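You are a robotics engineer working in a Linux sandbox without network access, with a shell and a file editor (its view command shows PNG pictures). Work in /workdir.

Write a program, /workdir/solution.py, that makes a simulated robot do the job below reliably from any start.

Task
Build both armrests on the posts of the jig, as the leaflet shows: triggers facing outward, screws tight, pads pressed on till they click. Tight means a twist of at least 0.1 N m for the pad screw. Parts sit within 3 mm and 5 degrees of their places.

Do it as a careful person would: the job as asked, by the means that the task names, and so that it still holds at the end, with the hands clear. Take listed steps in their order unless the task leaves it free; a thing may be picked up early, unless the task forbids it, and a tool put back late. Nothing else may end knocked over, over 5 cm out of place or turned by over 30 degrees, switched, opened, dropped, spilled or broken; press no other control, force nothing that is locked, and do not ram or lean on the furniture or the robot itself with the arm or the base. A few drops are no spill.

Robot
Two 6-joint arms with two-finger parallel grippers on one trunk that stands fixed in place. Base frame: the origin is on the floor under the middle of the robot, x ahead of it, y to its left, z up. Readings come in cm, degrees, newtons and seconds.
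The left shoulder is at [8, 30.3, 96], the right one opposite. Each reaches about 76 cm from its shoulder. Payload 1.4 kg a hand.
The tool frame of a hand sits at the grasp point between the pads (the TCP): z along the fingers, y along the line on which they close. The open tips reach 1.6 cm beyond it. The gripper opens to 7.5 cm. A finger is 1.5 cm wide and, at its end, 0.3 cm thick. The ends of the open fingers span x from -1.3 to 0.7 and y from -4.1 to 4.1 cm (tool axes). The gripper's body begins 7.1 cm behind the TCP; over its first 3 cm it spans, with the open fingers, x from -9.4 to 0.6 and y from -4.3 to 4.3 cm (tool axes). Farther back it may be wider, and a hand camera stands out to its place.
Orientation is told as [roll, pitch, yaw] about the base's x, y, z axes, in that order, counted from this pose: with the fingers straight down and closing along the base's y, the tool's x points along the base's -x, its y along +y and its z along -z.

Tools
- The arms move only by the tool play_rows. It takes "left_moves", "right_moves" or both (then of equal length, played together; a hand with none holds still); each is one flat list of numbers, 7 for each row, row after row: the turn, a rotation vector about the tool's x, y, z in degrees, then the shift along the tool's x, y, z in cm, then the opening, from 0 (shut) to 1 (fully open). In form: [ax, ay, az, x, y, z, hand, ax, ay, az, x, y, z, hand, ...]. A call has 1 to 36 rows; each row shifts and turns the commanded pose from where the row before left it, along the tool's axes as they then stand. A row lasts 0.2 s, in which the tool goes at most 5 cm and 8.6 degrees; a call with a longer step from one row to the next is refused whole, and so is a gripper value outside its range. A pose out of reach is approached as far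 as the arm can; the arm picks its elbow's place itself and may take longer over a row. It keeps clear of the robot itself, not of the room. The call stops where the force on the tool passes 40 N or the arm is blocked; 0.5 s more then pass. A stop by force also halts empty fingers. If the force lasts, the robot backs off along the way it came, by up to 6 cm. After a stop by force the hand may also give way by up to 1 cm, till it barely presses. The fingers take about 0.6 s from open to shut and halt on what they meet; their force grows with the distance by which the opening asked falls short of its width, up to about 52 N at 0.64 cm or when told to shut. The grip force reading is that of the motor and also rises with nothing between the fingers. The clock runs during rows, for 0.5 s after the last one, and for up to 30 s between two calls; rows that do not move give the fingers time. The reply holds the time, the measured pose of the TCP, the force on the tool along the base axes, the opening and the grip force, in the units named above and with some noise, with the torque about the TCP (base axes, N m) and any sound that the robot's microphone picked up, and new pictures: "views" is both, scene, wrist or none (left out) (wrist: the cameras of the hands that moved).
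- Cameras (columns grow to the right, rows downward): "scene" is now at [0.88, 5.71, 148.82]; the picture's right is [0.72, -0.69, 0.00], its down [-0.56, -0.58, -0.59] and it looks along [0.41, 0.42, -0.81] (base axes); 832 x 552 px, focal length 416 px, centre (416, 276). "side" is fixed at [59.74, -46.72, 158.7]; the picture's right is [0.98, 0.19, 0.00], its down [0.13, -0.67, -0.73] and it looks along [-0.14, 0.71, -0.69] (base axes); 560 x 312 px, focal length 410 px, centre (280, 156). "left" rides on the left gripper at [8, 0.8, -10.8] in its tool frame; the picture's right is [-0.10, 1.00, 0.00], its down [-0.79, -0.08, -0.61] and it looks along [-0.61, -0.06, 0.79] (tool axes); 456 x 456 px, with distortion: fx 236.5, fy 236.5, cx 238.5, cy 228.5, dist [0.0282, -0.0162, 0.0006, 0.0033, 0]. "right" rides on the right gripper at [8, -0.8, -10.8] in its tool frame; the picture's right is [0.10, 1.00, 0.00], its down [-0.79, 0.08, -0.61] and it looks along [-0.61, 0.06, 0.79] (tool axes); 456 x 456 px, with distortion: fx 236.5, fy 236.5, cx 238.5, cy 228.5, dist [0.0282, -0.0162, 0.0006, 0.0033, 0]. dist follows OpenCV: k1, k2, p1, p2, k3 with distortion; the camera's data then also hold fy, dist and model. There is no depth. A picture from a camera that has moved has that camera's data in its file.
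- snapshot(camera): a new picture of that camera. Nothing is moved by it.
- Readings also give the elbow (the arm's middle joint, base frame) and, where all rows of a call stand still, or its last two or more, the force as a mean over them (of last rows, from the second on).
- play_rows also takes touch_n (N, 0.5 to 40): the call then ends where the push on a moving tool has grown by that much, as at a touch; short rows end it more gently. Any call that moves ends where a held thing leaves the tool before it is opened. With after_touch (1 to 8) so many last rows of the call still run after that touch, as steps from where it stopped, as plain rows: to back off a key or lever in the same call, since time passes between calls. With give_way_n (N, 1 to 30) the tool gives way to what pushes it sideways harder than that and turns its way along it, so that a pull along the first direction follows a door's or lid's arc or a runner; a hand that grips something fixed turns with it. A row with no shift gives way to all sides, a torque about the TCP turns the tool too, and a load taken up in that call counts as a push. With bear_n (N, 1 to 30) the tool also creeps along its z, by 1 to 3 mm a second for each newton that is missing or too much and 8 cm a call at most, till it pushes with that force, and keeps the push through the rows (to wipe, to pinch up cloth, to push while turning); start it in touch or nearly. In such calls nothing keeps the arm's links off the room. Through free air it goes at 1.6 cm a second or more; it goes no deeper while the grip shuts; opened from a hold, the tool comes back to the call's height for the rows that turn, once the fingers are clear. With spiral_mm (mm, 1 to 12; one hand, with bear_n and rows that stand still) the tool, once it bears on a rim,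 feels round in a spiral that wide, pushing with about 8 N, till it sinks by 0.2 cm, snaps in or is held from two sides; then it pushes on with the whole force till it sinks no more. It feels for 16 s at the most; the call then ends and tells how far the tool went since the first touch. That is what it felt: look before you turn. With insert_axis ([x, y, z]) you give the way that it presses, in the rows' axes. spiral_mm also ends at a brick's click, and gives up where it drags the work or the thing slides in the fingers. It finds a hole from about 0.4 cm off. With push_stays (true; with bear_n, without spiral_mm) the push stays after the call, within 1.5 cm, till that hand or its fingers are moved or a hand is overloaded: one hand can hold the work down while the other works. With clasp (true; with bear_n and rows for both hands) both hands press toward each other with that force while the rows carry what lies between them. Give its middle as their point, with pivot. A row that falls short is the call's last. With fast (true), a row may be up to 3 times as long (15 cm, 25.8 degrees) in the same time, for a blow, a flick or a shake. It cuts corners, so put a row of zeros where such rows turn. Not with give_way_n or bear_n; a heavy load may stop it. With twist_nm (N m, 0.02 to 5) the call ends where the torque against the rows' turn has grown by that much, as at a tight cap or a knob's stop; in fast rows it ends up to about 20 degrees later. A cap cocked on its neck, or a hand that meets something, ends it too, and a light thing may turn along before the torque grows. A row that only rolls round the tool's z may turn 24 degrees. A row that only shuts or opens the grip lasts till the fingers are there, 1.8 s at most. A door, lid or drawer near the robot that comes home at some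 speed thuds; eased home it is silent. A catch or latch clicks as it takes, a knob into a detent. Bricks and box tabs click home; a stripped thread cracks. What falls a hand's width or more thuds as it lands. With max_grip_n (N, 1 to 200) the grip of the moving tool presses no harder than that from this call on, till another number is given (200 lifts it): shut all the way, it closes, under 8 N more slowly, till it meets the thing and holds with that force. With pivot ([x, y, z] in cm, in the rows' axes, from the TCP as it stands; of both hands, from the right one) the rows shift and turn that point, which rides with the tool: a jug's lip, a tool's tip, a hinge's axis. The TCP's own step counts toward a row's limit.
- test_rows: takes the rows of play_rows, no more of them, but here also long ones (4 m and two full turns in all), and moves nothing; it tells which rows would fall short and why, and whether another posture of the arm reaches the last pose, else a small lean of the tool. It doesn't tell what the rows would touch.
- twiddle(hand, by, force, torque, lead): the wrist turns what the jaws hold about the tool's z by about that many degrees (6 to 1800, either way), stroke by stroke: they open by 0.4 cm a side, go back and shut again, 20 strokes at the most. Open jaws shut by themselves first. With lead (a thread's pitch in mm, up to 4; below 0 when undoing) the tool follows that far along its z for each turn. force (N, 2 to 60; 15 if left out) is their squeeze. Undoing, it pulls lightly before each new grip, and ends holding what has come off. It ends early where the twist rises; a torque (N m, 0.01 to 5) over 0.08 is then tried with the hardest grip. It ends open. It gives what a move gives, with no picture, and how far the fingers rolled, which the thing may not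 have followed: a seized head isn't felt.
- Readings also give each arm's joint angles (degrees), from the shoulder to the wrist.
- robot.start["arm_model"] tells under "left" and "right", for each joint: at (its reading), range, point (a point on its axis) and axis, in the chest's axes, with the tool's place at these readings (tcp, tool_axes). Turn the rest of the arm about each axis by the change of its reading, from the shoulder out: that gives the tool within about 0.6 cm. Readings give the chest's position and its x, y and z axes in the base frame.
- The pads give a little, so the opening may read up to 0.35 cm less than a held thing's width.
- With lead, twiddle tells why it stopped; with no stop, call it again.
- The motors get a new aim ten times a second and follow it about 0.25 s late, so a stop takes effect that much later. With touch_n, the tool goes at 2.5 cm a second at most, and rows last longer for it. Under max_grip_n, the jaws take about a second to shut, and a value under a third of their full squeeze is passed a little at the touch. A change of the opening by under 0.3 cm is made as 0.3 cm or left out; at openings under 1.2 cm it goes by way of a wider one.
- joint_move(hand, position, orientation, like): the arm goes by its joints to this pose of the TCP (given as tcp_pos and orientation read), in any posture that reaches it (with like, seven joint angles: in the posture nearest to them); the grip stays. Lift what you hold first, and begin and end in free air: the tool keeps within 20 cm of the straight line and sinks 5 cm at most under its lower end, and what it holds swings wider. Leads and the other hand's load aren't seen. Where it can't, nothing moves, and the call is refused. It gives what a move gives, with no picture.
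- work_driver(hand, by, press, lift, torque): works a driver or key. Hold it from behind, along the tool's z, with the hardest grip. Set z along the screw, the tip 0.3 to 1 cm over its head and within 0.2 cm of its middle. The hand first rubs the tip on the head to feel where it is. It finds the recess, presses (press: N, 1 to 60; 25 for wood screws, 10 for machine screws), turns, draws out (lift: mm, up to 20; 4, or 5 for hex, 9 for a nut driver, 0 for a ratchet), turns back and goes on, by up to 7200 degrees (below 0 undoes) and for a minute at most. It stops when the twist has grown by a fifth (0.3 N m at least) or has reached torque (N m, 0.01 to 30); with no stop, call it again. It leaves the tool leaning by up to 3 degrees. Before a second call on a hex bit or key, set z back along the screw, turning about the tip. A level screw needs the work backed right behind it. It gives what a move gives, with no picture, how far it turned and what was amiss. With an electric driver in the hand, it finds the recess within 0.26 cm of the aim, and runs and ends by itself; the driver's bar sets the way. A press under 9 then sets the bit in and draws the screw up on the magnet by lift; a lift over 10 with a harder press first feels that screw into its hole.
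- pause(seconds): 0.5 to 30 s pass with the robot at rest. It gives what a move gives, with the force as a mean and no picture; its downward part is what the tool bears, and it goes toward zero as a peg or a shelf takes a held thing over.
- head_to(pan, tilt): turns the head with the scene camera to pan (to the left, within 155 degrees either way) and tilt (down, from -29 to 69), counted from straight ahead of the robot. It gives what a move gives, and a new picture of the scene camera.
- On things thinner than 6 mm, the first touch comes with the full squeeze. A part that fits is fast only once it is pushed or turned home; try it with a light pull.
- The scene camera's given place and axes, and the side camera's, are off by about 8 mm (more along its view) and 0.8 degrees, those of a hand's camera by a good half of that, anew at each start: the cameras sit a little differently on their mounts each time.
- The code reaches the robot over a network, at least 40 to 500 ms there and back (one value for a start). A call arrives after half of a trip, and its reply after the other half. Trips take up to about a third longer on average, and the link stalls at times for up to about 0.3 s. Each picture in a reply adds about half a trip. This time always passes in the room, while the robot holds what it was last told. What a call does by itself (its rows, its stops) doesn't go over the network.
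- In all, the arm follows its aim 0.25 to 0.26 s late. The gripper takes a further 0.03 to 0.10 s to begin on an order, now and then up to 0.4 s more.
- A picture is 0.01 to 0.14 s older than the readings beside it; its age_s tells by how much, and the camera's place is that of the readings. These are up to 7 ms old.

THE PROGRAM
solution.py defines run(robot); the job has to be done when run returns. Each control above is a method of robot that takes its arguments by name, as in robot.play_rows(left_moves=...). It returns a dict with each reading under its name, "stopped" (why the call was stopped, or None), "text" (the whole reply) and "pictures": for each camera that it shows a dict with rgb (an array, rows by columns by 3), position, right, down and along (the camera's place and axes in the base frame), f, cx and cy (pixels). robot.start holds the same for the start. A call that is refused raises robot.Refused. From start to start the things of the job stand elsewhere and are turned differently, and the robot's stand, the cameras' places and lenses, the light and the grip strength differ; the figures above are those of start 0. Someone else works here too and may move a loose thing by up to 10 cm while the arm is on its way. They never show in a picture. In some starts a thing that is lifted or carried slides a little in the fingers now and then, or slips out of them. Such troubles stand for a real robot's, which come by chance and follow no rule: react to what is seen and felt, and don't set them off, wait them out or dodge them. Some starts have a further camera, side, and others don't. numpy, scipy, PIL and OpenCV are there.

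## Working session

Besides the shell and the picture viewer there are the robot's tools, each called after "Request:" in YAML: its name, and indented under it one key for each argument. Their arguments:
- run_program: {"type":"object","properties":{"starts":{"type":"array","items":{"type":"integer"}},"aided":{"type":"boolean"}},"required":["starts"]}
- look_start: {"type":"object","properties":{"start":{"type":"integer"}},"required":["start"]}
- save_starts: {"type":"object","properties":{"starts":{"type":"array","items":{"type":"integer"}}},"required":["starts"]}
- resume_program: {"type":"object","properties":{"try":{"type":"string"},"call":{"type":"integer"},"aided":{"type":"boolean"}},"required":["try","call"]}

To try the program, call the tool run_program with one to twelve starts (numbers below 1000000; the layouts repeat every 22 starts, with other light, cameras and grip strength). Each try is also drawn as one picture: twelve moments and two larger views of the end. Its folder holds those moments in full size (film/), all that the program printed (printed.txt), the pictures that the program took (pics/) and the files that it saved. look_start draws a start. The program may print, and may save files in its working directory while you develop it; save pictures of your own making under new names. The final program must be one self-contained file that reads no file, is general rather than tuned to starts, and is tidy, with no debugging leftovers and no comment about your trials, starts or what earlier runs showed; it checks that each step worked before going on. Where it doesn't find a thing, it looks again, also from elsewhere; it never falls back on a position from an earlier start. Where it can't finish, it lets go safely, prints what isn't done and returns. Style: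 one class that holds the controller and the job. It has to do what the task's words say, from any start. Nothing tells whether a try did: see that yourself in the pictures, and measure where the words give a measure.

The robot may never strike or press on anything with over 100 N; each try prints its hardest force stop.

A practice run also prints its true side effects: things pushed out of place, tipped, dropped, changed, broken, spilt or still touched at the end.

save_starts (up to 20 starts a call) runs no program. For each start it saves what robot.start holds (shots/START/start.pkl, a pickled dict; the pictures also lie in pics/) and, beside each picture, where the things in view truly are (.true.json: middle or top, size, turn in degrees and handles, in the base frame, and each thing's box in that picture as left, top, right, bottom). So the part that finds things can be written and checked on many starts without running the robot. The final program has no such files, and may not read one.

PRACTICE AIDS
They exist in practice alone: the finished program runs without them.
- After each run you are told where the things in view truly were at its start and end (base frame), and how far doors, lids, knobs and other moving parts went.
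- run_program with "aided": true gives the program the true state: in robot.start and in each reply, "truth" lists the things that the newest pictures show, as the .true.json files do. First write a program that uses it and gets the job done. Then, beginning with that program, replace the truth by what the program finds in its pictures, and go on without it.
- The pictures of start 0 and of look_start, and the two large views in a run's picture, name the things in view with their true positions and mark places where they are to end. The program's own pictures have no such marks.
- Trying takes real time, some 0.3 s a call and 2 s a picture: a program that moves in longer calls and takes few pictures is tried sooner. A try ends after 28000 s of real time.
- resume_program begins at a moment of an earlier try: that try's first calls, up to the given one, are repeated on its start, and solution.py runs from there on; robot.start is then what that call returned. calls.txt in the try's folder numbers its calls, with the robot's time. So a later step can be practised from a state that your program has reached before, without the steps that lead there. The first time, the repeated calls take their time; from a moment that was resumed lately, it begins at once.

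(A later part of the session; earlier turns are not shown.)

```bash
cd /workdir && cat src/d_look.py src/b3_vision.py
```

```text
    # ------------------------------------------------------------ looking

    def robot_bodies(self):
        """Both arms as they stand now; returns the hands by name, and all parts that can hide something."""
        hands, parts = {}, []
        for arm in self.arms.values():
            poses = link_poses(arm, self.joints(arm))
            hand = hands[arm.name] = body('palm', poses[3], sigma=HAND_DOUBT)
            parts += [hand, body('camera', np.eye(4), hand)] + finger_bodies(hand, arm.width)
            parts += [body(kind, pose) for kind, pose in zip(('upper arm', 'forearm', 'wrist'), poses)]
        return hands, parts

    def views(self, *arms):
        """What the cameras of these hands see now."""
        hands, parts = self.robot_bodies()
        found = []
        for arm in arms:
            picture = self.reply['pictures'].get(arm.name) or self.call('snapshot', camera=arm.name)['pictures'][arm.name]
            hand = hands[arm.name]
            view = make_view(picture, body('block', arm.mount, hand), [p for p in parts if p.kind != 'camera' or p.parent is not hand])
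            view.hand, view.hands, view.arm = hand, hands, arm
            found.append(view)
        return found

    def head_view(self, pan, tilt):
        picture = self.call('head_to', pan=float(pan), tilt=float(tilt))['pictures']['scene']
        return make_view(picture, body('block', picture_pose(picture)), self.robot_bodies()[1])

    def viewpoints(self, arm, points, near, far, gap=2.0, count=3000):
        """Joint angles from which the hand's camera has the points in free view, and the directions from them to the camera."""
        random, target = self.random.uniform, np.mean(points, axis=0)
        outward = np.degrees(np.arctan2(target[1] - 30 * arm.side, target[0] - 6))
        tools = (rot(Z, outward + random(-50, 50, count)) @ rot(Y, random(-85, 30, count)) @ rot(X, random(-45, 45, count))
                 @ FINGERS_DOWN @ rot(Z, random(-110, 110, count)))
        rays = unit(np.c_[random(-0.25, 0.25, count), random(-0.5, -0.3, count), np.ones(count)]) * random(near, far, (count, 1))
        cameras = tools @ arm.mount
        tools[:, :3, 3] = target - cameras[:, :3, 3] - (cameras[:, :3, :3] @ rays[..., None])[..., 0]
        q = inverse(arm, tools)
        q = q[joint_room(q) > 2]
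        eyes = (forward(arm, q) @ arm.mount)[:, :3, 3]
        hands, parts = self.robot_bodies()
        partner = [(part, 0.2) for part in parts if hands[self.other(arm).name] in lineage(part)]
        for point in points:
            free = ~hidden(eyes, point, partner + [(thing, -0.05) for thing in self.things if thing.kind not in SHINY])
            q, eyes = q[free], eyes[free]
        q, eyes = q[:450], eyes[:450]
        gaps = [self.clearance(arm, q[k:k + 150], max(arm.width, arm.opening)) for k in range(0, len(q), 150)]
        free = np.concatenate(gaps + [[]]) > gap
        return q[free], eyes[free] - target

    def go_and_look(self, arm, goal):
        self.travel(arm, goal, hold=3, views='wrist')
        return self.views(arm)[0]

    def trust(self, arm, hand):
        """Till its next long move, reckon the arm's pose from where a fit has found its hand."""
        arm.base = world(hand) @ inv(hand.pose) @ arm.base

    def park(self, *arms):
        for arm in arms:
            if abs(self.joints(arm) - PARKED).max() > 8:
                self.travel(arm, PARKED)

    # ------------------------------------------------------------ the bench

    def find_jig(self, view):
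        """The jig in a picture, starting from its red clamp; None if it isn't there."""
        best, least = None, 0.6
        for spots in patches(view, (view.colour[..., 0] > 0.7) & (view.colour[..., 1] > -0.2), 40, TABLE + 2.5):
            centre = spots.mean(0)
            _, spread, axes = np.linalg.svd(spots - centre, full_matrices=False)
            length, width = spread[:2] * np.sqrt(12 / len(spots))
            if 5 < length < 12 and 1.5 < width < 4.5 and norm(centre[:2]) < 95:
                ahead = axes[0] * np.sign(axes[0] @ centre)
                jig = body('jig', flat(*centre[:2], np.degrees(np.arctan2(ahead[1], ahead[0]))), sigma=[2, 2, 2, 3, 3, 6])
                seen, share = fit([(view, jig)], [jig], (10, 8, 6, 4, 3, 2, 2), 6)[0]
                if seen > 150 and share > least:
                    best, least = jig, share
        return best

    def set_up(self):
        """Find the jig and the driver, and note what stands round the working area."""
        self.things = [zone(np.eye(4), (10, 100, -100, 100, 0, TABLE + 10))]
        self.park(*self.arms.values())
        pan, tilt = self.robot.start['head pan, tilt']
        for turn in (0, 25, -25, 50, -50):
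            view = self.head_view(pan + turn, tilt)
            jig = self.find_jig(view)
            if jig:
                break
        else:
            raise Trouble('the jig was not found')
        eye, seen = world(view.camera)[:3, 3], world(jig)
        centre = eye + (seen[:3, 3] - eye) * (TABLE - eye[2]) / (seen[2, 3] - eye[2])
        self.jig = body('jig', flat(*centre[:2], yaw_of(seen)))
        self.things += [self.jig, zone(self.jig.pose, *SURROUNDINGS)]
        self.find_driver()
        self.calibrate()
        del self.things[0]

    def overview(self):
        """The head camera's view of the working area, set true by the jig."""
        self.park(*self.arms.values())
        x, y = self.jig.pose[:2, 3]
        view = self.head_view(np.degrees(np.arctan2(y, x)) + self.random.uniform(-6, 6), 55)
        view.camera.sigma = 0.8
        fit([(view, self.jig)], self.things, (8, 6, 4, 3, 2, 2), 8)
        accept(view.camera)
        view.camera.sigma = None
        return view

    def find_driver(self):
        for _ in range(3):
            view = self.overview()
            for spots in patches(view, (view.colour[..., 1] > 0.55) & (view.colour[..., 0] < 0), 150, TABLE + 17.5):
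                if norm(spots.mean(0) - self.jig.pose[:3, 3]) < 45:
                    foot = body('block', flat(*spots.mean(0)[:2], yaw_of(self.jig.pose)), sigma=[2, 2, 0.05, 0.1, 0.1, 2])
                    pair = [body('driver', DRIVER_STOWED, foot), body('holder', np.eye(4), foot)]
                    if fit([(view, item) for item in pair], pair, (8, 6, 4, 3, 2, 2), 5)[:, 1].min() > 0.6:
                        self.driver, self.holder = (body(item.kind, world(item)) for item in pair)
                        self.things += [self.driver, self.holder]
                        return
        raise Trouble('the electric driver was not found')

    # ------------------------------------------------------------ calibration

    def calibrate(self):
        """Learn where the arms and their cameras truly are, from pictures of the jig and of the fingers."""
        records, guess = [], np.zeros(len(CALIBRATION_DOUBT))
        for arm in self.arms.values():
            self.park(self.other(arm))
            options, rays = self.viewpoints(arm, [apply(self.jig.pose, [-3, 0, 3])], 22, 40, 3)
            rays, novelty, taken, fingers = unit(rays), 0, 0, []
            camera = body('block', arm.given_mount, sigma=[0.3, 0.3, 0.6, 0.3, 0.3, 0.3])
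            for opening in (7.5, 6, 4.5, 3.2) * 4:
                k = np.argmax((novelty if taken else rays[:, 2]) - 0.0015 * norm(options - self.joints(arm)))
                change = np.minimum(norm(rays - rays[k]), 0.6) + 0.003 * np.minimum(norm(options - options[k]), 100)
                novelty = np.minimum(novelty, change) if taken else change
                arm.opening = opening
                view = self.go_and_look(arm, inverse(arm, forward(Record(side=arm.side, base=arm.base), options[k])))
                if len(fingers) < 8:
                    own = Record(**{**vars(view), 'camera': camera, 'robot_parts': finger_bodies(None, arm.width)})
                    fingers += [(own, finger) for finger in own.robot_parts[:2]]
                    fit(fingers, [], (8, 6, 4, 3, 2, 2) if len(fingers) == 2 else (3, 2, 2), 8 * (len(fingers) == 2))
                    arm.given_mount = world(camera)
                jig = self.sight_jig(view)
                if jig:
                    records.append(Record(arm=arm, read=arm.read, slack=arm.slack / arm.backlash.clip(1e-6), seen=inv(world(view.camera)) @ world(jig),
                                          weight=np.linalg.cholesky(np.linalg.inv(jig.covariance + np.diag(VIEW_NOISE) ** 2)).T))
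                    guess = self.solve_calibration(records, guess)
                    taken += 1
                else:
                    rays[k, 2] = -9
                if taken == 10:
                    break
            if taken < 5:
                raise Trouble('the %s camera could not be calibrated' % arm.name)

    def sight_jig(self, view):
        """The jig as a hand's camera sees it, though the camera's pose be some degrees off; None if it can't be made out."""
        clamp, nudge = apply(self.jig.pose, [0, 0, 2.3]), np.zeros(3)
        red = patches(view, (view.colour[..., 0] > 0.7) & (view.colour[..., 1] > -0.2), 150, clamp[2])
        red = [spots for spots in red if norm(spots.mean(0) - clamp) < 7]
        if red:
            nudge = np.vstack(red).mean(0) - clamp
        for offset, turn, slide in ((0, 0, 8), (1, 0, 10), (1, 4, 10), (1, -4, 10), (1, 0, 20), (1, 8, 14), (1, -8, 14)):
            jig = body('jig', shift(*offset * nudge) @ self.jig.pose @ rot(Z, turn), sigma=[2, 2, 2, 4, 4, 4])
            seen, share = fit([(view, jig)], [jig], (10, 8, 6, 4, 3, 2, 2), slide)[0]
            if seen > 150 and share > 0.72:
                return jig
        return None

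    def solve_calibration(self, records, guess):
        """Fit joint offsets, shoulders and camera mounts so that all sightings put the jig in one place."""
        def models(x):
            away = self.jig.pose @ inv(self.jig.pose @ flat(*x[:3], 0))
            for arm, p in zip(self.arms.values(), x[3:].reshape(2, -1)):
                yield arm, Record(side=arm.side, offset=p[:6], base=away @ arm.nominal.base @ from_step(SHOULDER_SAG + p[6:12]),
                                  mount=arm.given_mount @ from_step(p[12:18]), backlash=BACKLASH + [p[18], 0, 0, 0, 0, 0])

        def misses(x):
            found = [x / CALIBRATION_DOUBT]
            for arm, model in models(x):
                own = [(r.read + model.offset + r.slack * model.backlash, r.seen, r.weight) for r in records if r.arm is arm]
                if own:
                    q, seen, weights = map(np.array, zip(*own))
                    found.append((weights @ to_step(inv(self.jig.pose) @ forward(model, q) @ model.mount @ seen)[..., None]).ravel())
            return np.concatenate(found)

        best = least_squares(misses, guess, loss='soft_l1', f_scale=2, x_scale=CALIBRATION_DOUBT, max_nfev=15).x
        for arm, model in models(best):
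            vars(arm).update(vars(model), usual_base=model.base, backlash=abs(model.backlash))
        return best

    # ------------------------------------------------------------ loose parts

    def loose(self, kind):
        return [thing for thing in self.things if thing.kind == kind and thing.loose]

    def take_stock(self, view, centre, reach):
        """Bring the list of loose parts up to date with what a view shows round a place."""
        view.hand.sigma = None
        eye = world(view.camera)[:3, 3]
        earlier = [thing for thing in self.things if thing.loose and norm(thing.pose[:2, 3] - centre[:2]) < reach]
        known = [thing for thing in self.things if thing not in earlier]
        for kind in LOOKS:
            for score, pose in detect(view, kind, known, centre, reach, 4 + 4 * (kind in SHINY), 9):
                distance = norm(pose[:3, 3] - eye)
                place = apply(inv(self.jig.pose), pose[:3, 3])
                if not (WORKING_AREA[0] < place[:2]).all() or not (place[:2] < WORKING_AREA[1]).all():
                    continue
                if kind in SHINY and distance > 32:
                    good = score > (0.15 if kind == 'screw' else 0.25)
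                elif score > 0.25:
                    pose, share = recognise(view, kind, pose, known)
                    good = share > 0.68 and score + share > 1.15
                else:
                    good = False
                if good:
                    twin = min((t for t in earlier if t.kind == kind), key=lambda t: norm(t.pose[:2, 3] - pose[:2, 3]), default=None)
                    if twin is None or norm(twin.pose[:2, 3] - pose[:2, 3]) > 1.8:
                        twin = body(kind, pose)
                        twin.loose, twin.distance = True, np.inf
                        self.things.append(twin)
                    else:
                        earlier.remove(twin)
                    if distance < max(twin.distance, PARTS[kind].distance + 6):
                        twin.pose, twin.distance, twin.score = pose, distance, score
                    known.append(twin)
                    if kind not in SHINY or distance < 32:
                        twin.view = view
        blockers = [(item, 0.5) for item in known + view.robot_parts]
        for thing in earlier:
            middle = apply(thing.pose, [PARTS[thing.kind].middle])
            uv = project(view, middle)[0]
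            in_view = (uv > 30).all() and (uv < np.array(view.rgb.shape[1::-1]) - 30).all() and not hidden(middle, eye, blockers)[0]
            if in_view and norm(middle[0] - eye) < (max(thing.distance + 10, 32) if thing.kind in SHINY else 150):
                self.things.remove(thing)
        view.hand.sigma = HAND_DOUBT

    def survey(self):
        view = self.overview()
        view.hand = Record()
        self.take_stock(view, apply(self.jig.pose, [-5, 0, 0]), 55)

    def examine(self, place, distance):
        """Look down on a place from close by, and take stock there."""
        for extra in (0, 7, 15):
            options = []
            for arm in self.arms.values():
                if not arm.held:
                    q, rays = self.viewpoints(arm, [place], distance - 3 + extra, distance + 3 + extra)
                    merits = np.minimum(unit(rays)[:, 2], 0.93) + 0.1 * np.sign(place[1]) * arm.side - 0.0007 * norm(q - self.joints(arm))
                    options += [(merit + self.random.uniform(0, 0.05), arm, goal) for merit, goal in zip(merits, q)]
            if options and (max(options, key=first)[0] > 0.5 or extra == 15):
                _, arm, goal = max(options, key=first)
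                self.park(self.other(arm))
                arm.opening = FULL_OPENING
                view = self.go_and_look(arm, goal)
                self.take_stock(view, place, 13)
                return view
        return None

# ---------------------------------------------------------------- fitting models to pictures

def body(kind, pose, parent=None, sigma=None):
    """Something with a pose, given in its parent's frame; sigma says how far a fit may shift and turn it."""
    return Record(kind=kind, pose=pose, parent=parent, sigma=sigma, step=np.zeros(6), loose=False)


def world(item):
    pose = item.pose @ from_step(item.step) if item.step.any() else item.pose
    return pose if item.parent is None else world(item.parent) @ pose


def lineage(item):
    return [] if item is None else [item] + lineage(item.parent)


def finger_bodies(hand, opening):
    return [body(kind, np.diag([1, side, 1, 1]) @ shift(y=opening / 2), hand) for kind in ('finger', 'finger base') for side in (1, -1)]


def picture_pose(picture):
    u, _, vt = np.linalg.svd(np.array([picture['right'], picture['down'], picture['along']], float).T)
    pose = shift(*picture['position'])
    pose[:3, :3] = u @ vt
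    return pose


def against_mat(rgb):
    """Logarithms of red by green, blue by green and green, counted from the colour of the mat."""
    red, green, blue = np.moveaxis(np.log(rgb + 8), 2, 0)
    colour = np.dstack([red - green, blue - green, green])
    some = colour[::4, ::4].reshape(-1, 3)
    some = some[(abs(some - [-0.21, -0.12, 5]) < [0.14, 0.17, 0.9]).all(1)]
    if len(some) < 50:
        return colour - np.float32([-0.17, -0.15, 5])
    return colour - np.median(some[abs(some[:, 0] - np.percentile(some[:, 0], 35)) < 0.03], axis=0)


def make_view(picture, camera, robot_parts):
    rgb = cv2.GaussianBlur(picture['rgb'].astype(np.float32), (0, 0), 0.6)
    grey = rgb.mean(2, keepdims=True)
    tint = (rgb[..., 0] - rgb[..., 1]) / (rgb[..., 0] + rgb[..., 1] + 25)
    return Record(rgb=rgb, image=2.5 * (rgb - grey) + 0.58 * grey, tint=tint, colour=against_mat(rgb),
                  camera=camera, robot_parts=robot_parts,
                  focal=np.array([picture['f'], picture.get('fy', picture['f'])]),
                  centre=np.array([picture['cx'], picture['cy']]), dist=np.array(picture.get('dist', np.zeros(5))))


def distort(view, xy):
    k, x, y = view.dist, xy[..., 0], xy[..., 1]
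    r = np.minimum(x * x + y * y, 2.5)
    gain = 1 + r * (k[0] + r * (k[1] + r * k[4]))
    return np.stack([x * gain + 2 * k[2] * x * y + k[3] * (r + 2 * x * x), y * gain + k[2] * (r + 2 * y * y) + 2 * k[3] * x * y], -1)


def pixels(view, points):
    """Pixels of points that are given in the camera's frame."""
    return distort(view, points[..., :2] / np.maximum(points[..., 2:], 1e-3)) * view.focal + view.centre


def project(view, points):
    return pixels(view, apply(inv(world(view.camera)), points))


def on_plane(view, uv, height):
    """Where the rays through pixels meet a level plane."""
    xy = seen = (np.asarray(uv, float) - view.centre) / view.focal
    for _ in range(4):
        xy = xy + seen - distort(view, xy)
    eye = world(view.camera)
    rays = xy @ eye[:3, :2].T + eye[:3, 2]
    return eye[:3, 3] + rays * (height - eye[2, 3]) / np.minimum(rays[..., 2:], -1e-3)


def hidden(points, eye, blockers):
    """Which points a solid piece hides from the eye; blockers are pairs of a body and a margin."""
    blocked = np.zeros(len(points), bool)
    for item, margin in blockers:
        frame = inv(world(item))
        start = apply(frame, points)
        ray = apply(frame, eye) - start
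        length = norm(ray)
        ray /= length[:, None]
        for part in MODELS[item.kind]:
            if part.planes is not None:
                along = np.clip(((part.centre - start) * ray).sum(1), 0, length)
                near = np.nonzero(~blocked & (norm(start + ray * along[:, None] - part.centre) < part.radius + 0.3))[0]
                if len(near):
                    rate = ray[near] @ part.planes[:, :3].T + 1e-9
                    meet = (margin - part.planes[:, 3] - start[near] @ part.planes[:, :3].T) / rate
                    enter = np.where(rate < 0, meet, 0).max(1)
                    leave = np.where(rate > 0, meet, np.inf).min(1)
                    blocked[near] = (leave > np.maximum(enter, 0.1)) & (enter < length[near])
    return blocked


def outline_points(view, item, others):
    """Points along the visible outlines of a body's pieces, with the outward normals in the picture."""
    eye, pose = world(view.camera), world(item)
    local = inv(eye) @ pose
    points, normals, sources, shadows = [np.zeros((0, 3))], [np.zeros((0, 2))], [np.zeros((0, 4))], []
    for index, part in enumerate(MODELS[item.kind]):
        corners = apply(local, part.points)
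        if not part.outline or corners[:, 2].min() < 1.5:
            continue
        flat_corners = corners[:, :2] / corners[:, 2:] * view.focal
        ring = cv2.convexHull(flat_corners.astype(np.float32), returnPoints=False)[:, 0]
        ring = np.r_[ring, ring[0]]
        sides = np.diff(flat_corners[ring], axis=0)
        if part.outline == 'rim':
            shadows.append((index, flat_corners[ring[:-1]], unit(sides)[:, ::-1] * [1, -1]))
        ends = np.r_[0, np.cumsum(norm(sides))]
        if ends[-1] < 12:
            continue
        count = int(np.clip(ends[-1] / 3, 8, 6 * np.sqrt(ends[-1])))
        at = (np.arange(count) + 0.5) * ends[-1] / count
        before, k, after = (np.searchsorted(ends, (at + d) % ends[-1], 'right') - 1 for d in (-1.2, 0, 1.2))
        smooth = (unit(sides[before]) * unit(sides[after])).sum(1) > 0.55
        share = ((at - ends[k]) / (ends[k + 1] - ends[k]))[:, None]
        points.append((part.points[ring[k]] * (1 - share) + part.points[ring[k + 1]] * share)[smooth])
        normals.append((unit(sides[k])[:, ::-1] * [1, -1])[smooth])
        sources.append(np.c_[np.full(count, index), ring[k], ring[k + 1], share][smooth])
    points, normals, sources = map(np.vstack, (points, normals, sources))
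    seen = apply(local, points)
    uv = pixels(view, seen)
    keep = (uv > 2).all(1) & (uv < np.array(view.rgb.shape[1::-1]) - 3).all(1)
    outside = seen[:, :2] / seen[:, 2:] * view.focal + normals
    for _, corners, outward in shadows:
        keep &= ~np.isin(sources[:, 0], [index for index, *_ in shadows]) | (((outside[:, None] - corners) * outward).sum(2).max(1) > 0)
    blockers = [(other, -0.04) for other in others] + [(part, -0.04 if part is item else 0.1) for part in view.robot_parts]
    keep[keep] = ~hidden(apply(pose, points[keep]), eye[:3, 3], blockers)
    return points[keep], normals[keep], uv[keep], sources[keep]


def edge_profiles(view, uv, normals, reach, shiny):
    """Edge strength along each normal, in steps of half a pixel from -reach to reach. Shiny things go by their tint."""
    offsets = np.arange(-2 * reach - 1, 2 * reach + 2) / 2
    lines = uv[:, None] + normals[:, None] * offsets[:, None]
    across = normals[:, None, ::-1] * [1, -1]
    colours = sum(cv2.remap(view.tint if shiny else view.image, (lines + side * across).astype(np.float32), None, cv2.INTER_LINEAR,
                            borderMode=cv2.BORDER_REPLICATE) for side in (-0.8, 0, 0.8)) / 3
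    change = colours[:, 2:] - colours[:, :-2]
    return 4 * abs(change) if shiny else norm(change) / (colours.mean((1, 2))[:, None] + 30)


def find_edges(view, uv, normals, reach, slide, shiny=False):
    """Offsets along the normals to the nearest clear edges, and their weights. Slide lets the outline move as a whole first."""
    strength = edge_profiles(view, uv, normals, reach + slide, shiny)
    offsets = np.arange(strength.shape[1]) / 2 - reach - slide
    clear = np.minimum(strength, 0.08 + 0.15 * strength)
    rows, expected = np.arange(len(uv)), np.zeros(len(uv))
    if slide:
        moves = np.array([m for m in itertools.product(np.arange(-slide, slide + 0.5), repeat=2) if np.hypot(*m) <= slide])
        scores = clear[rows, np.rint(2 * (moves @ normals.T + reach + slide)).astype(int)].mean(1)
        expected = normals @ moves[(scores * (1 - 0.1 * norm(moves) / slide)).argmax()]
    peak = (strength[:, 1:-1] >= strength[:, :-2]) & (strength[:, 1:-1] >= strength[:, 2:])
    distance = (offsets[1:-1] - expected[:, None]) / reach
    score = peak * clear[:, 1:-1] * np.exp(-1.4 * distance ** 2) * (abs(distance) <= 1)
    k = score.argmax(1) + 1
    a, b, c = strength[rows, k - 1], strength[rows, k], strength[rows, k + 1]
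    found = offsets[k] + 0.5 * np.clip((a - c) / (2 * (a - 2 * b + c) - 1e-9), -0.5, 0.5)
    return found, np.where(score.max(1) > 0, np.clip((b - 0.02) / 0.08, 0, 1), 0)


def fit(sightings, others, reaches=(4, 3, 2, 2), slide=0):
    """Move the free bodies till the outlines of each (view, body) pair lie on edges. Leaves each one's covariance.

    Returns for each pair how many outline points are in view and the share of them that lies on an edge."""
    free = []
    for view, item in sightings:
        free += [b for b in lineage(view.camera) + lineage(item) if b.sigma is not None and not any(b is f for f in free)]
    prior = np.concatenate([np.broadcast_to(b.sigma, 6) for b in free] + [np.zeros(0)]) ** -2.0
    for stage, reach in enumerate(reaches):
        measured = []
        for view, item in sightings:
            points, normals, uv, _ = outline_points(view, item, others)
            found, weights = find_edges(view, uv, normals, reach, slide * (stage == 0), item.kind in SHINY) if len(uv) else (np.zeros(0),) * 2
            measured.append((points, normals, (uv * normals).sum(1) + found, weights))
        for repeat in range(3):
            normal_matrix = np.diag(prior)
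            pull = prior * np.concatenate([b.step for b in free] + [np.zeros(0)])
            results = []
            for (view, item), (points, normals, targets, weights) in zip(sightings, measured):
                eye, spots = world(view.camera), apply(world(item), points)
                seen = apply(inv(eye), spots)
                miss = (pixels(view, seen) * normals).sum(1) - targets
                slope = np.c_[normals, -(normals * seen[:, :2]).sum(1) / seen[:, 2]] * view.focal[0] / seen[:, 2:] @ eye[:3, :3].T
                jacobian = np.zeros((len(miss), len(prior)))
                for k, b in enumerate(free):
                    sign = any(b is p for p in lineage(item)) - any(b is p for p in lineage(view.camera))
                    if sign:
                        frame = world(b)
                        jacobian[:, 6 * k:6 * k + 3] = sign * slope @ frame[:3, :3]
                        jacobian[:, 6 * k + 3:6 * k + 6] = sign * np.radians(np.cross(spots - frame[:3, 3], slope)) @ frame[:3, :3]
                scale = 0.25 * reach + (slide if stage == repeat == 0 else 0)
                w = weights / (1 + (miss / scale) ** 2) / 0.6 ** 2
                # Blur and glare widen or narrow a whole outline a little; that says nothing of its distance.
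                swell = w @ jacobian / (w.sum() + 0.25 ** -2)
                normal_matrix += jacobian.T @ (jacobian * w[:, None]) - np.outer(w @ jacobian, swell)
                pull += jacobian.T @ (w * miss) - swell * (w @ miss)
                results.append((len(miss), ((abs(miss) < 1) * (weights > 0.15)).sum() / max(len(miss), 1)))
            covariance = np.linalg.inv(normal_matrix)
            for k, (b, change) in enumerate(zip(free, (covariance @ pull).reshape(-1, 6))):
                b.step = b.step - change
                b.covariance = covariance[6 * k:6 * k + 6, 6 * k:6 * k + 6]
    return np.array(results)


def accept(item):
    """Take a fitted step over into a body's pose."""
    item.pose, item.step = item.pose @ from_step(item.step), np.zeros(6)
```

```bash
cd /workdir && cat src/b2_models.py src/b4_detect.py; cat x6.py t35.py ov.py lp.py; ls runs start0/pics
```

```text
# ---------------------------------------------------------------- how things look: lists of convex pieces

def prism(x0, x1, y0, y1, z0, z1, corner=0.0, bevel=0.0):
    """Corners of a box with rounded upright edges and rounded rims."""
    arc = np.radians(np.linspace(0, 90, 6 if corner > 0.5 else 4 if corner else 1))
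    rims = [(bevel * (1 - np.sin(a)), bevel * (1 - np.cos(a))) for a in np.radians([0, 30, 60, 90] if bevel else [0])]
    return np.array([[(x1 if sx > 0 else x0) - sx * (corner - (corner - inset) * np.cos(a)),
                      (y1 if sy > 0 else y0) - sy * (corner - (corner - inset) * np.sin(a)), z]
                     for rise, inset in rims for z in (z0 + rise, z1 - rise)
                     for sx in (1, -1) for sy in (1, -1) for a in arc])


def disc(x, y, z, radius):
    a = np.linspace(0, 2 * np.pi, 24, endpoint=False)
    return np.c_[x + radius * np.cos(a), y + radius * np.sin(a), np.full(24, z)]


def rod(x, y, z0, z1, radius, top_radius=None):
    return np.vstack([disc(x, y, z0, radius), disc(x, y, z1, top_radius or radius)])


def piece(*corners, outline=True, solid=True):
    """A convex solid, or a flat mark on one. Solids hide what lies behind them."""
    points = np.vstack(corners)
    solid = solid and np.linalg.svd(points - points.mean(0), compute_uv=False)[2] > 1e-6
    planes = np.unique(ConvexHull(points).equations.round(4), axis=0) if solid else None
    centre = (points.min(0) + points.max(0)) / 2
    return Record(points=points, planes=planes, outline=outline, centre=centre, radius=norm(points - centre).max())


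def slab(x0, x1, y0, y1, z0, z1, corner=0.0):
    """A box whose top face shows against its sides."""
    return [piece(prism(x0, x1, y0, y1, z0, z1, corner)), piece(prism(x0, x1, y0, y1, z1, z1, corner))]


def post_pieces(side):
    top = prism(-1.61, 1.61, 6.29, 7.71, 9.5, 9.5) * [1, side, 1]
    holes = [piece(disc(0, z, 7.92 * side, 0.22)[:, [0, 2, 1]]) for z in np.linspace(3.96, 8.38, 5)]
    return [piece(prism(-1.8, 1.8, 6.1, 7.91, 1.96, 9.04) * [1, side, 1], top), piece(top)] + holes


def column_pieces():
    walls = [(-1.89, 1.89, 1.22, 4.79, 6, 8.4), (1.13, 1.89, 0.74, 1.3, 6, 8.4), (-1.89, -1.13, -0.1, 1.3, 6, 8.4), (-1.89, 1.89, -0.1, 1.3, 6, 6.8)]
    return ([piece(prism(-1.5, 1.5, -2.39, 2.39, 0, 6, 0.2)), piece(prism(-1.89, 1.89, -4.79, 4.79, 6, 8.4), solid=False),
             piece(prism(-1.13, 1.13, -1.22, 1.22, 8.4, 8.4)), piece(disc(0, 3.6, 8.4, 0.31)), piece(disc(0, -3.6, 8.4, 0.31))]
            + [piece(prism(*wall) * [1, side, 1], outline=False) for wall in walls for side in (1, -1)])


def finger_pieces():
    levels = [np.array([[0.61, 0, z], [0.61, thick, z], [back, inner, z], [back, inner + 0.26, z]])
              for z, thick, back, inner in [(1.47, 0.25, -0.43, 0), (1.14, 0.34, -0.8, 0), (-0.06, 0.55, -1.76, 0),
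                                            (-1.26, 0.75, -2.87, 0.07), (-2.46, 1.23, -4.16, 0.19)]]
    return [piece(upper, lower, outline='rim') for upper, lower in zip(levels, levels[1:])]


SHINY = ('spring', 'screw')
MODELS = {
    'jig': (slab(-6, 6, -12.5, 12.5, 0.1, 1.35) + slab(-4, 4, -1.17, 1.17, 2.2, 2.65) + slab(-14.03, -11.02, -8, 8, 0, 1.55)
            + [piece(prism(-2.15, 2.15, -7.9, 7.9, 1.5, 1.96)), piece(prism(-5.73, -4.46, -2.27, 2.27, 1.5, 1.5))]
            + [piece(disc(x, y, 1.47, 0.39)) for x in (-4.8, 4.8) for y in (-11.32, 11.32)]
            + [piece(disc(x, 0, 2.65, 0.39)) for x in (-3.1, 3.1)]
            + [piece(disc(-12.52, y, 1.55, 0.28)) for y in (-5.4, -1.8, 1.8, 5.4)] + post_pieces(1) + post_pieces(-1)),
    'column': column_pieces(),
    'trigger': slab(-2.43, -0.28, -1.19, 1.19, 0, 1.45) + [
        piece(prism(-0.28, 0.92, -0.68, 0.68, 0, 1.45)), piece(prism(0.92, 2.43, -1.18, 1.18, 0, 1.45, 0.25, 0.25)),
        piece(disc(-1.35, 0, 1.45, 0.65))],
    'spring': [piece(rod(0, 0, 0, 1.82, 0.59))],
    'plate': [piece(prism(-1.98, 1.98, -7, 7, 0, 0.2)), piece(prism(-1.98, -1.78, -7, 7, 0, 1.08)), piece(prism(1.78, 1.98, -7, 7, 0, 1.08)),
              piece(disc(0, 0, 0.2, 0.72)), piece(disc(0, 3.6, 0.2, 0.41)), piece(disc(0, -3.6, 0.2, 0.41))],
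    'screw': [piece(rod(0, 0, 0, 0.32, 0.47), disc(0, 0, 0.44, 0.2), outline='rim'),
              piece(rod(0, 0, -1.25, 0, 0.245), disc(0, 0, -1.4, 0.13), outline='rim')],
    'pad': [piece(prism(-2.78, 2.78, -9.98, 9.98, -0.25, 2.69, 1.82, 0.62))],
    'driver': [piece(prism(-2.03, 2.03, -2.05, 2.05, 11.4, 22, 0.58, 0.56)), piece(rod(0, 0, 8.6, 9.72, 0.82, 1.41), disc(0, 0, 11.4, 1.41)),
               piece(rod(0, 0, 0.7, 8.6, 0.31), disc(0, 0, 0, 0.08)), piece(prism(-2.92, -0.5, -0.37, 0.37, 9.93, 10.77))],
    'holder': slab(-3.24, 3.7, -13.71, 5.22, 0, 7.04) + [piece(disc(0, 0, 7.04, 0.37)), piece(rod(0, -8.5, 7.5, 19.6, 1.5), outline=False)],
    'block': [],
    'finger': finger_pieces(),
    'finger base': [piece(prism(-4.2, 0.7, 0, 1.3, -2.6, -2.6), prism(-7.4, 0.7, 0, 2.3, -4.6, -4.6), outline=False),
                    piece(prism(-9.6, 0.8, 0, 2.5, -6.4, -4.6), outline=False)],
    'palm': [piece(prism(-9.7, 0.9, -4.6, 4.6, -8.8, -5.2), outline=False), piece(rod(-4.4, 0, -20, -8.8, 3.2), outline=False)],
    'camera': [piece(prism(7, 10.4, -2.2, 2.2, -13.7, -10.3), outline=False), piece(prism(-2, 8, -1, 1, -12.7, -11.5), outline=False)],
    'upper arm': [piece(prism(-4.5, 4.5, -5.5, 5.5, -4, 31), outline=False)],
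    'forearm': [piece(prism(-10, 0, -5, 5, -3, 8), prism(-9.5, -2.5, -4.5, 4.5, 8, 28), outline=False)],
    'wrist': [piece(prism(-4, 7, -4.5, 4.5, -3, 11), outline=False)],
}



# ---------------------------------------------------------------- finding loose parts

# Colour against the mat, its spread, and the cell size (cm) at which a part is searched for.
LOOKS = {
    'pad': ([0.16, 0.13, -1.15], [0.05, 0.06, 0.4], 0.5),
    'column': ([0.16, 0.13, -0.95], [0.05, 0.06, 0.5], 0.4),
    'plate': ([0.21, -0.1, 0.05], [0.045, 0.08, 0.55], 0.3),
    'trigger': ([0.72, -0.43, -0.5], [0.17, 0.22, 0.6], 0.2),
    'screw': ([0.21, -0.14, -0.2], [0.06, 0.07, 0.7], 0.1),
    'spring': ([0.15, 0.06, -0.3], [0.05, 0.06, 0.9], 0.1),
}


def likeness(colour, kind):
    """How much of each colour is that of a part; small parts are seen blended with the mat."""
    mean, spread = np.float32(LOOKS[kind][:2])
    share = np.clip(colour[..., :1] / mean[0], 0, 1) if kind in SHINY else np.float32([1])
    return share[..., 0] / (1 + (((colour - share * mean) / spread) ** 2).sum(-1) ** 2 / 25)


def silhouettes(view, items, margin):
    mask = np.zeros(view.rgb.shape[:2], np.uint8)
    for item in items:
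        local = inv(world(view.camera)) @ world(item)
        for part in MODELS[item.kind]:
            corners = apply(local, part.points)
            if corners[:, 2].min() > 1:
                cv2.fillConvexPoly(mask, cv2.convexHull(pixels(view, corners).round().astype(np.int32)), 1)
    return cv2.dilate(mask, np.ones((2 * margin + 1,) * 2))


def stencil(kind, pose, eye, middle, cell, half):
    """Weights that favour a part's silhouette, as the eye sees it on a level plane, and those of a band round it."""
    mask = np.zeros((2 * half + 1,) * 2, np.uint8)
    for part in MODELS[kind]:
        rays = apply(pose, part.points) - eye
        corners = (eye + rays * (middle[2] - eye[2]) / np.minimum(rays[:, 2:], -1) - middle)[:, :2] / cell + half
        cv2.fillConvexPoly(mask, cv2.convexHull((16 * corners).round().astype(np.int32)), 1, shift=4)
    band = cv2.dilate(mask, cv2.getStructuringElement(cv2.MORPH_ELLIPSE, (9, 9))) - cv2.dilate(mask, np.ones((3, 3)))
    return np.float32(mask / mask.sum()), np.float32(band / max(band.sum(), 1))


def detect(view, kind, known, centre, reach, count, rests=1):
    """The likeliest poses of a kind of part on the table near a place, as (score, pose), best first."""
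    cell, eye = LOOKS[kind][2], world(view.camera)[:3, 3]
    corners = np.vstack([part.points for part in MODELS[kind]])
    size = np.ptp(corners, axis=0)
    height = TABLE + (0.4 if kind == 'screw' else size[2] / 2)
    half = int(0.75 * size.max() / cell) + 6
    steps = np.arange(-int(reach / cell) - 2 * half, int(reach / cell) + 2 * half + 1) * cell
    spots = np.dstack([*np.meshgrid(centre[0] + steps, centre[1] + steps), np.full((len(steps),) * 2, height)])
    uv = project(view, spots.reshape(-1, 3)).reshape(len(steps), -1, 2).astype(np.float32)
    covered = silhouettes(view, known + view.robot_parts, 2) > 0
    alike = likeness(view.colour, kind)
    busy = np.maximum(alike, (0.9 if kind in SHINY else 0.5) * np.clip(view.colour[..., 0] / 0.15, 0, 1))
    alike, busy = (cv2.remap(np.float32(np.where(covered, 0.15, layer)), uv, None, cv2.INTER_LINEAR, borderValue=0.15)
                   for layer in (alike, busy))
    width = np.sqrt(size.min() * size.max()) / cell
    blobs = cv2.GaussianBlur(alike, (0, 0), 0.3 * width) - cv2.GaussianBlur(busy, (0, 0), 0.9 * width)
    blobs[norm(spots[..., :2] - centre[:2]) > reach] = 0

    def match(at, rest, yaw, slack):
        window = tuple(slice(k - half - slack, k + half + slack + 1) for k in at)
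        inside, band = stencil(kind, flat(*spots[at][:2], yaw) @ rest, eye, spots[at], cell, half)
        scores = cv2.matchTemplate(alike[window], inside, cv2.TM_CCORR) - cv2.matchTemplate(busy[window], band, cv2.TM_CCORR)
        _, score, _, place = cv2.minMaxLoc(scores)
        return score, (at[0] + place[1] - slack, at[1] + place[0] - slack), rest, yaw

    found = []
    for _ in range(count):
        seed = np.unravel_index(blobs.argmax(), blobs.shape)
        if blobs[seed] < 0.06:
            break
        best = max((match(seed, rest, yaw, half // 2) for rest, period in RESTS[kind][:rests] for yaw in range(0, period, 12)), key=first)
        for turn in (6, 3, 2):
            best = max((match(best[1], best[2], best[3] + k * turn, half // 6) for k in (-2, -1, 0, 1, 2)), key=first)
        found.append((best[0], flat(*spots[best[1]][:2], best[3]) @ best[2]))
        blobs[norm(spots - spots[seed]) < 0.6 * size.min() + 0.3] = 0
        blobs[(abs(apply(inv(found[-1][1]), spots)[..., :2]) < size[:2] / 2 + 0.2 * size.max() + 0.4).all(-1)
              & (norm(spots[..., :2] - found[-1][1][:2, 3]) < size.max())] = 0
    found.sort(key=first, reverse=True)
    return [(score, pose) for k, (score, pose) in enumerate(found)
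            if all(norm(pose[:2, 3] - better[:2, 3]) > 0.8 * size.min() + 0.3 for _, better in found[:k])]


def loosened(kind, pose, sigma, pivot=None, parent=None):
    """A body that a fit may shift and turn about a pivot."""
    pivot = pose if pivot is None else pivot
    return body(kind, inv(pivot) @ pose, body('block', pivot, parent, sigma))


def resting(kind, pose, spread=0.6, turn=6):
    """A body that may slide and turn on the table."""
    return loosened(kind, pose, [spread, spread, 0.04, 0.15, 0.15, turn], shift(*pose[:3, 3]))


def brightness(view, pose, points):
    uv = project(view, apply(pose, points)).astype(np.float32)
    return cv2.remap(view.colour[..., 2], uv[None], None, cv2.INTER_LINEAR, borderMode=cv2.BORDER_REPLICATE)[0]


def turned_right(view, kind, pose):
    """Of a pose and its half turn, the one in which a column's slot or a trigger's cup lies where the picture has it."""
    def evidence(option):
        if kind == 'column':
            gap, wall = ([[x, y, 8.4] for x in (1.35, 1.5, 1.65) for y in ys] for ys in (np.linspace(-0.5, 0.5, 5), (-2, -1.6, 1.6, 2)))
        else:
            gap, wall = disc(-1.35, 0, 1.45, 0.35), disc(-1.35, 0, 1.45, 0.9)
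        return abs(brightness(view, option, gap) - np.median(brightness(view, option, wall))).mean()

    return max(pose, pose @ rot(Z, 180), key=evidence) if kind in ('column', 'trigger') else pose


def recognise(view, kind, pose, known):
    """Fit a part's outline from a rough pose; returns the pose, and the share of the outline that lies on edges."""
    part = resting(kind, turned_right(view, kind, pose), turn=20 if kind == 'screw' else 6)
    seen, share = fit([(view, part)], known + [part], (3, 3, 2, 2) if kind in SHINY else (6, 5, 4, 3, 2, 2), 3)[0]
    return turned_right(view, kind, world(part)), share * (seen > 10)


def patches(view, mask, least, height):
    """For each patch of at least so many pixels in a mask, where its rays meet a level plane."""
    _, labels, stats, _ = cv2.connectedComponentsWithStats(mask.astype(np.uint8))
    return [on_plane(view, np.argwhere(labels == k)[:, ::-1], height) for k in np.nonzero(stats[1:, 4] >= least)[0] + 1]


def zone(pose, *boxes):
    """Room that the arms keep out of."""
    item = body('block', pose)
    item.boxes = boxes
    return item
from devb import *
def run(robot):
    D=Dev(robot);D.things=[zone(np.eye(4),(10,100,-100,100,0,TABLE+8))];L,R=D.arms.values();out=[]
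    D.park(R);L.opening=4
    for q in ([20,20,100,25,63,-37],[30,40,50,50,114,34],[10,25,70,30,90,0]):
        q=np.array(q,float);D.play(L,[q],hold=3);rec=[]
        for amp,step in ((1.5,.15),(1.5,.5)):
            n=int(round(amp/step));seq=np.r_[np.arange(1,n+1),np.arange(n-1,-n-1,-1),np.arange(-n+1,n+1)]*step
            for k in seq:
                a=q+k*np.array([.5,1,.6,.8,.7,.7]);D.play(L,[a]);rec.append((a-q,L.read-q))
            D.play(L,[a],hold=10);rec.append((a-q,L.read-q))
            D.play(L,[q]);rec.append((q-q,L.read-q))
        out.append(rec)
    pickle.dump(out,open('id.pkl','wb'))
from dv import *
arm=Record(side=1,base=shift(6,30,96))
for p in sorted(glob.glob('runs/022_*'))[:1]:
    for k,(rec,q) in enumerate(zip(pickle.load(open(p+'/id.pkl','rb')),([20,20,100,25,63,-37],[30,40,50,50,114,34]))):
        A=np.array(rec);T=forward(arm,q)
        for a,r in A[8:42]: print(fmt(a[1]),fmt(r),fmt(to_step(inv(forward(arm,q+a))@forward(arm,q+r))))
        print()
import sys,glob,cv2
from vis0 import tile
# ov.py run cols pattern...
run=sorted(glob.glob('runs/%s*'%sys.argv[1]))[-1];F=[f for p in sys.argv[3:] for f in sorted(glob.glob(f'{run}/o{p}*.jpg'))]
tile([cv2.imread(f) for f in F],int(sys.argv[2]),labels=[f.split('/')[-1][1:-4] for f in F])
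import sys,pickle,cv2,numpy as np
from vis0 import tile
# lp.py run cols scale x0 x1 y0 y1 idx...   pictures from the log
L=pickle.load(open(f'runs/{sys.argv[1]}/log.pkl','rb'));sc=float(sys.argv[3]);x0,x1,y0,y1=map(int,sys.argv[4:8]);ims=[];lab=[]
for a in sys.argv[8:]:
    i=int(a.rstrip('lrs'))
    for n,p in L[i][2].get('pictures',{}).items():
        if a[-1] in 'lrs' and n[0]!=a[-1]: continue
        ims.append((255*(cv2.resize(p['rgb'][y0:y1,x0:x1,::-1],None,fx=sc,fy=sc,interpolation=cv2.INTER_CUBIC)/255.)**.7).astype(np.uint8));lab.append(f'{i}{n[0]}')
tile(ims,int(sys.argv[2]),labels=lab)
runs:
002_start1
004_start10
005_start14
006_start14
007_start14
008_start14
009_start14
010_start11
010_start14
010_start5
011_start14
012_start14
013_start14
014_start0
015_start1
015_start10
015_start11
015_start12
015_start2
015_start3
015_start4
015_start5
015_start6
015_start7
015_start8
015_start9
016_start13
016_start14
016_start15
016_start16
016_start17
016_start18
016_start19
016_start20
016_start21
017_start14
018_start14
019_start14
020_start14
021_start14
022_start14
022_start5

start0/pics:
000_left.json
000_left.png
000_right.json
000_right.png
000_scene.json
000_scene.png
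000_side.json
000_side.png
```

View /workdir/start0/pics/000_scene.png

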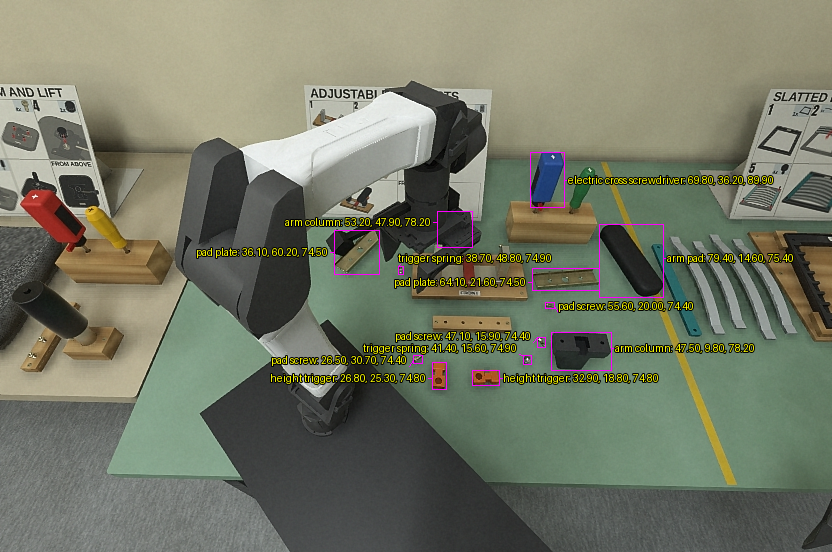

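```bash
cd /workdir && cat runs/021_start14/notes.txt | cut -c1-260 | head -40; ls runs/021_start14 | head -60; ls v | head -40; cat dv.py; cat runs/021_start14/calls.txt | sed -n 28,62p | cut -c1-160
```

```text
26 jig [54 1.26 74] 0.19 [0.52 0.17 0.07 -0.25 -0.12 -0.59] [-1.02 0.56 0.17 1.74 -1.12 -0.57]
28 stock [('pad', '[54 49]'), ('pad', '[39 -38]'), ('column', '[53 31]'), ('column', '[54 -16]'), ('plate', '[56 21]'), ('plate', '[54 -26]'), ('trigger', '[41 19]'), ('trigger', '[43 -18]'), ('screw', '[42 13]'), ('screw', '[38 -13]'), ('screw', '[66 13]'), (
28 CHECKPOINT setup t=107 real=89
29 move column left 1.22 True [-10 33 106 11 63 -37] [42 56 55 37 115 34]
30 pre-grasp 192.00 0.90 [-0.11 0.06 0.01 0.13 -0.05 -0.22] [-0.08 0.02 0.01 0.17 -0.17 -0.34]
39 gripped [-0.06 0.04 -0.05 0.31 -0.31 -0.07] 3.76 51.80
44 measured [178 0.91 163 0.87] [-0.02 -0.08 -0.01 -0.47 0.15 -0.41] [-0.00 -0.08 0.01 0.38 0.16 0.35] [-0.05 0.04 0.12 0.05 -0.28 0.24] None
52 measured [178 0.88 160 0.48] [0.00 -0.00 -0.03 0.08 -0.22 -0.04] [-0.13 0.31 0.20 -0.28 0.13 -0.23] [0.07 -0.13 0.15 -0.34 -0.16 -0.14] None
52 hover [-0.28 0.33 6.88 0.20 0.47 0.98]
60 measured [181 0.91 164 0.85] [-0.02 -0.02 0.05 -0.11 0.34 0.43] [0.10 -0.06 -0.01 0.01 -0.10 0.13] [-0.07 0.13 -0.16 0.34 0.20 0.23] None
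60 hover [-0.04 -0.00 6.01 -0.64 -0.02 -0.76]
61 lowered [1.78 3.59 6.04 8.39 -4.45 1.09]
65 inspected [177 0.23 171 0.35] [-0.15 0.02 0.13 -0.38 3.12 1.21]
66 TRUTH column []
66 CHECKPOINT column0 t=162 real=148
77 Traceback (most recent call last):
  File "/workdir/x5.py", line 10, in run
    thing,seat=D.mount(kind,[s for p in D.posts if kind not in p.parts for s in D.seats(kind,p)]);seat.post.parts[kind]=thing
               ~~~~~~~^^^^^^^^^^^^^^^^^^^^^^^^^^^^^^^^^^^^^^^^^^^^^^^^^^^^^^^^^^^^^^^^^^^^^^^^^^^
  File "/tmp/SRC.py", line 1409, in mount
    thing = self.find(kind)
  File "/tmp/SRC.py", line 1290, in find
    raise Trouble('no %s was found' % kind)
devb.Trouble: no column was found

77 END t=214 real=212 cpu=38
calls.txt
film
film.png
log.pkl
notes.txt
o030_pre-grasp_0.jpg
o030_pre-grasp_1.jpg
o044_measured_0.jpg
o044_measured_1.jpg
o052_measured_0.jpg
o052_measured_1.jpg
o060_measured_0.jpg
o060_measured_1.jpg
o065_inspected_0.jpg
o065_inspected_1.jpg
pics
printed.txt
solution.py
state_column0.pkl
state_setup.pkl
a.png
b.png
from devb import *
from vis0 import tile
28 107.1 s head_to
29 116.6 s play_rows
30 121.2 s play_rows
31 122.7 s play_rows
32 124.1 s play_rows
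33 124.8 s play_rows
34 125.7 s play_rows
35 126.6 s play_rows
36 127.4 s play_rows
37 128.2 s play_rows
38 129.0 s play_rows
39 130.4 s play_rows
40 132.0 s play_rows
41 135.9 s play_rows
42 142.4 s play_rows
43 142.5 s snapshot
44 142.6 s snapshot
45 143.8 s play_rows
46 144.6 s play_rows
47 145.4 s play_rows
48 146.2 s play_rows
49 146.9 s play_rows
50 147.8 s play_rows
51 147.8 s snapshot
52 148.0 s snapshot
53 149.1 s play_rows
54 149.9 s play_rows
55 150.7 s play_rows
56 151.5 s play_rows
57 152.4 s play_rows
58 153.2 s play_rows
59 153.3 s snapshot
60 153.4 s snapshot
61 158.9 s play_rows
62 160.3 s play_rows
```

```bash
cd /workdir && python3 ov.py 021 4 044 052 060 065 && cp v/a.png v/b.png && grep -n "def tile" -A14 vis0.py; ls runs/0*/pics | grep -c png; ls pics | head
```

```text
39:def tile(ims,cols,out='v/a.png',labels=None):
40-    h=max(i.shape[0] for i in ims); w=max(i.shape[1] for i in ims)
41-    S=np.zeros((h*((len(ims)+cols-1)//cols),w*cols,3),np.uint8)
42-    for k,i in enumerate(ims):
43-        r,c=divmod(k,cols); S[r*h:r*h+i.shape[0],c*w:c*w+i.shape[1]]=i
44-        if labels: cv2.putText(S,str(labels[k]),(c*w+3,r*h+14),0,0.45,(0,255,255),1)
45-    cv2.imwrite(out,S)
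1458
```

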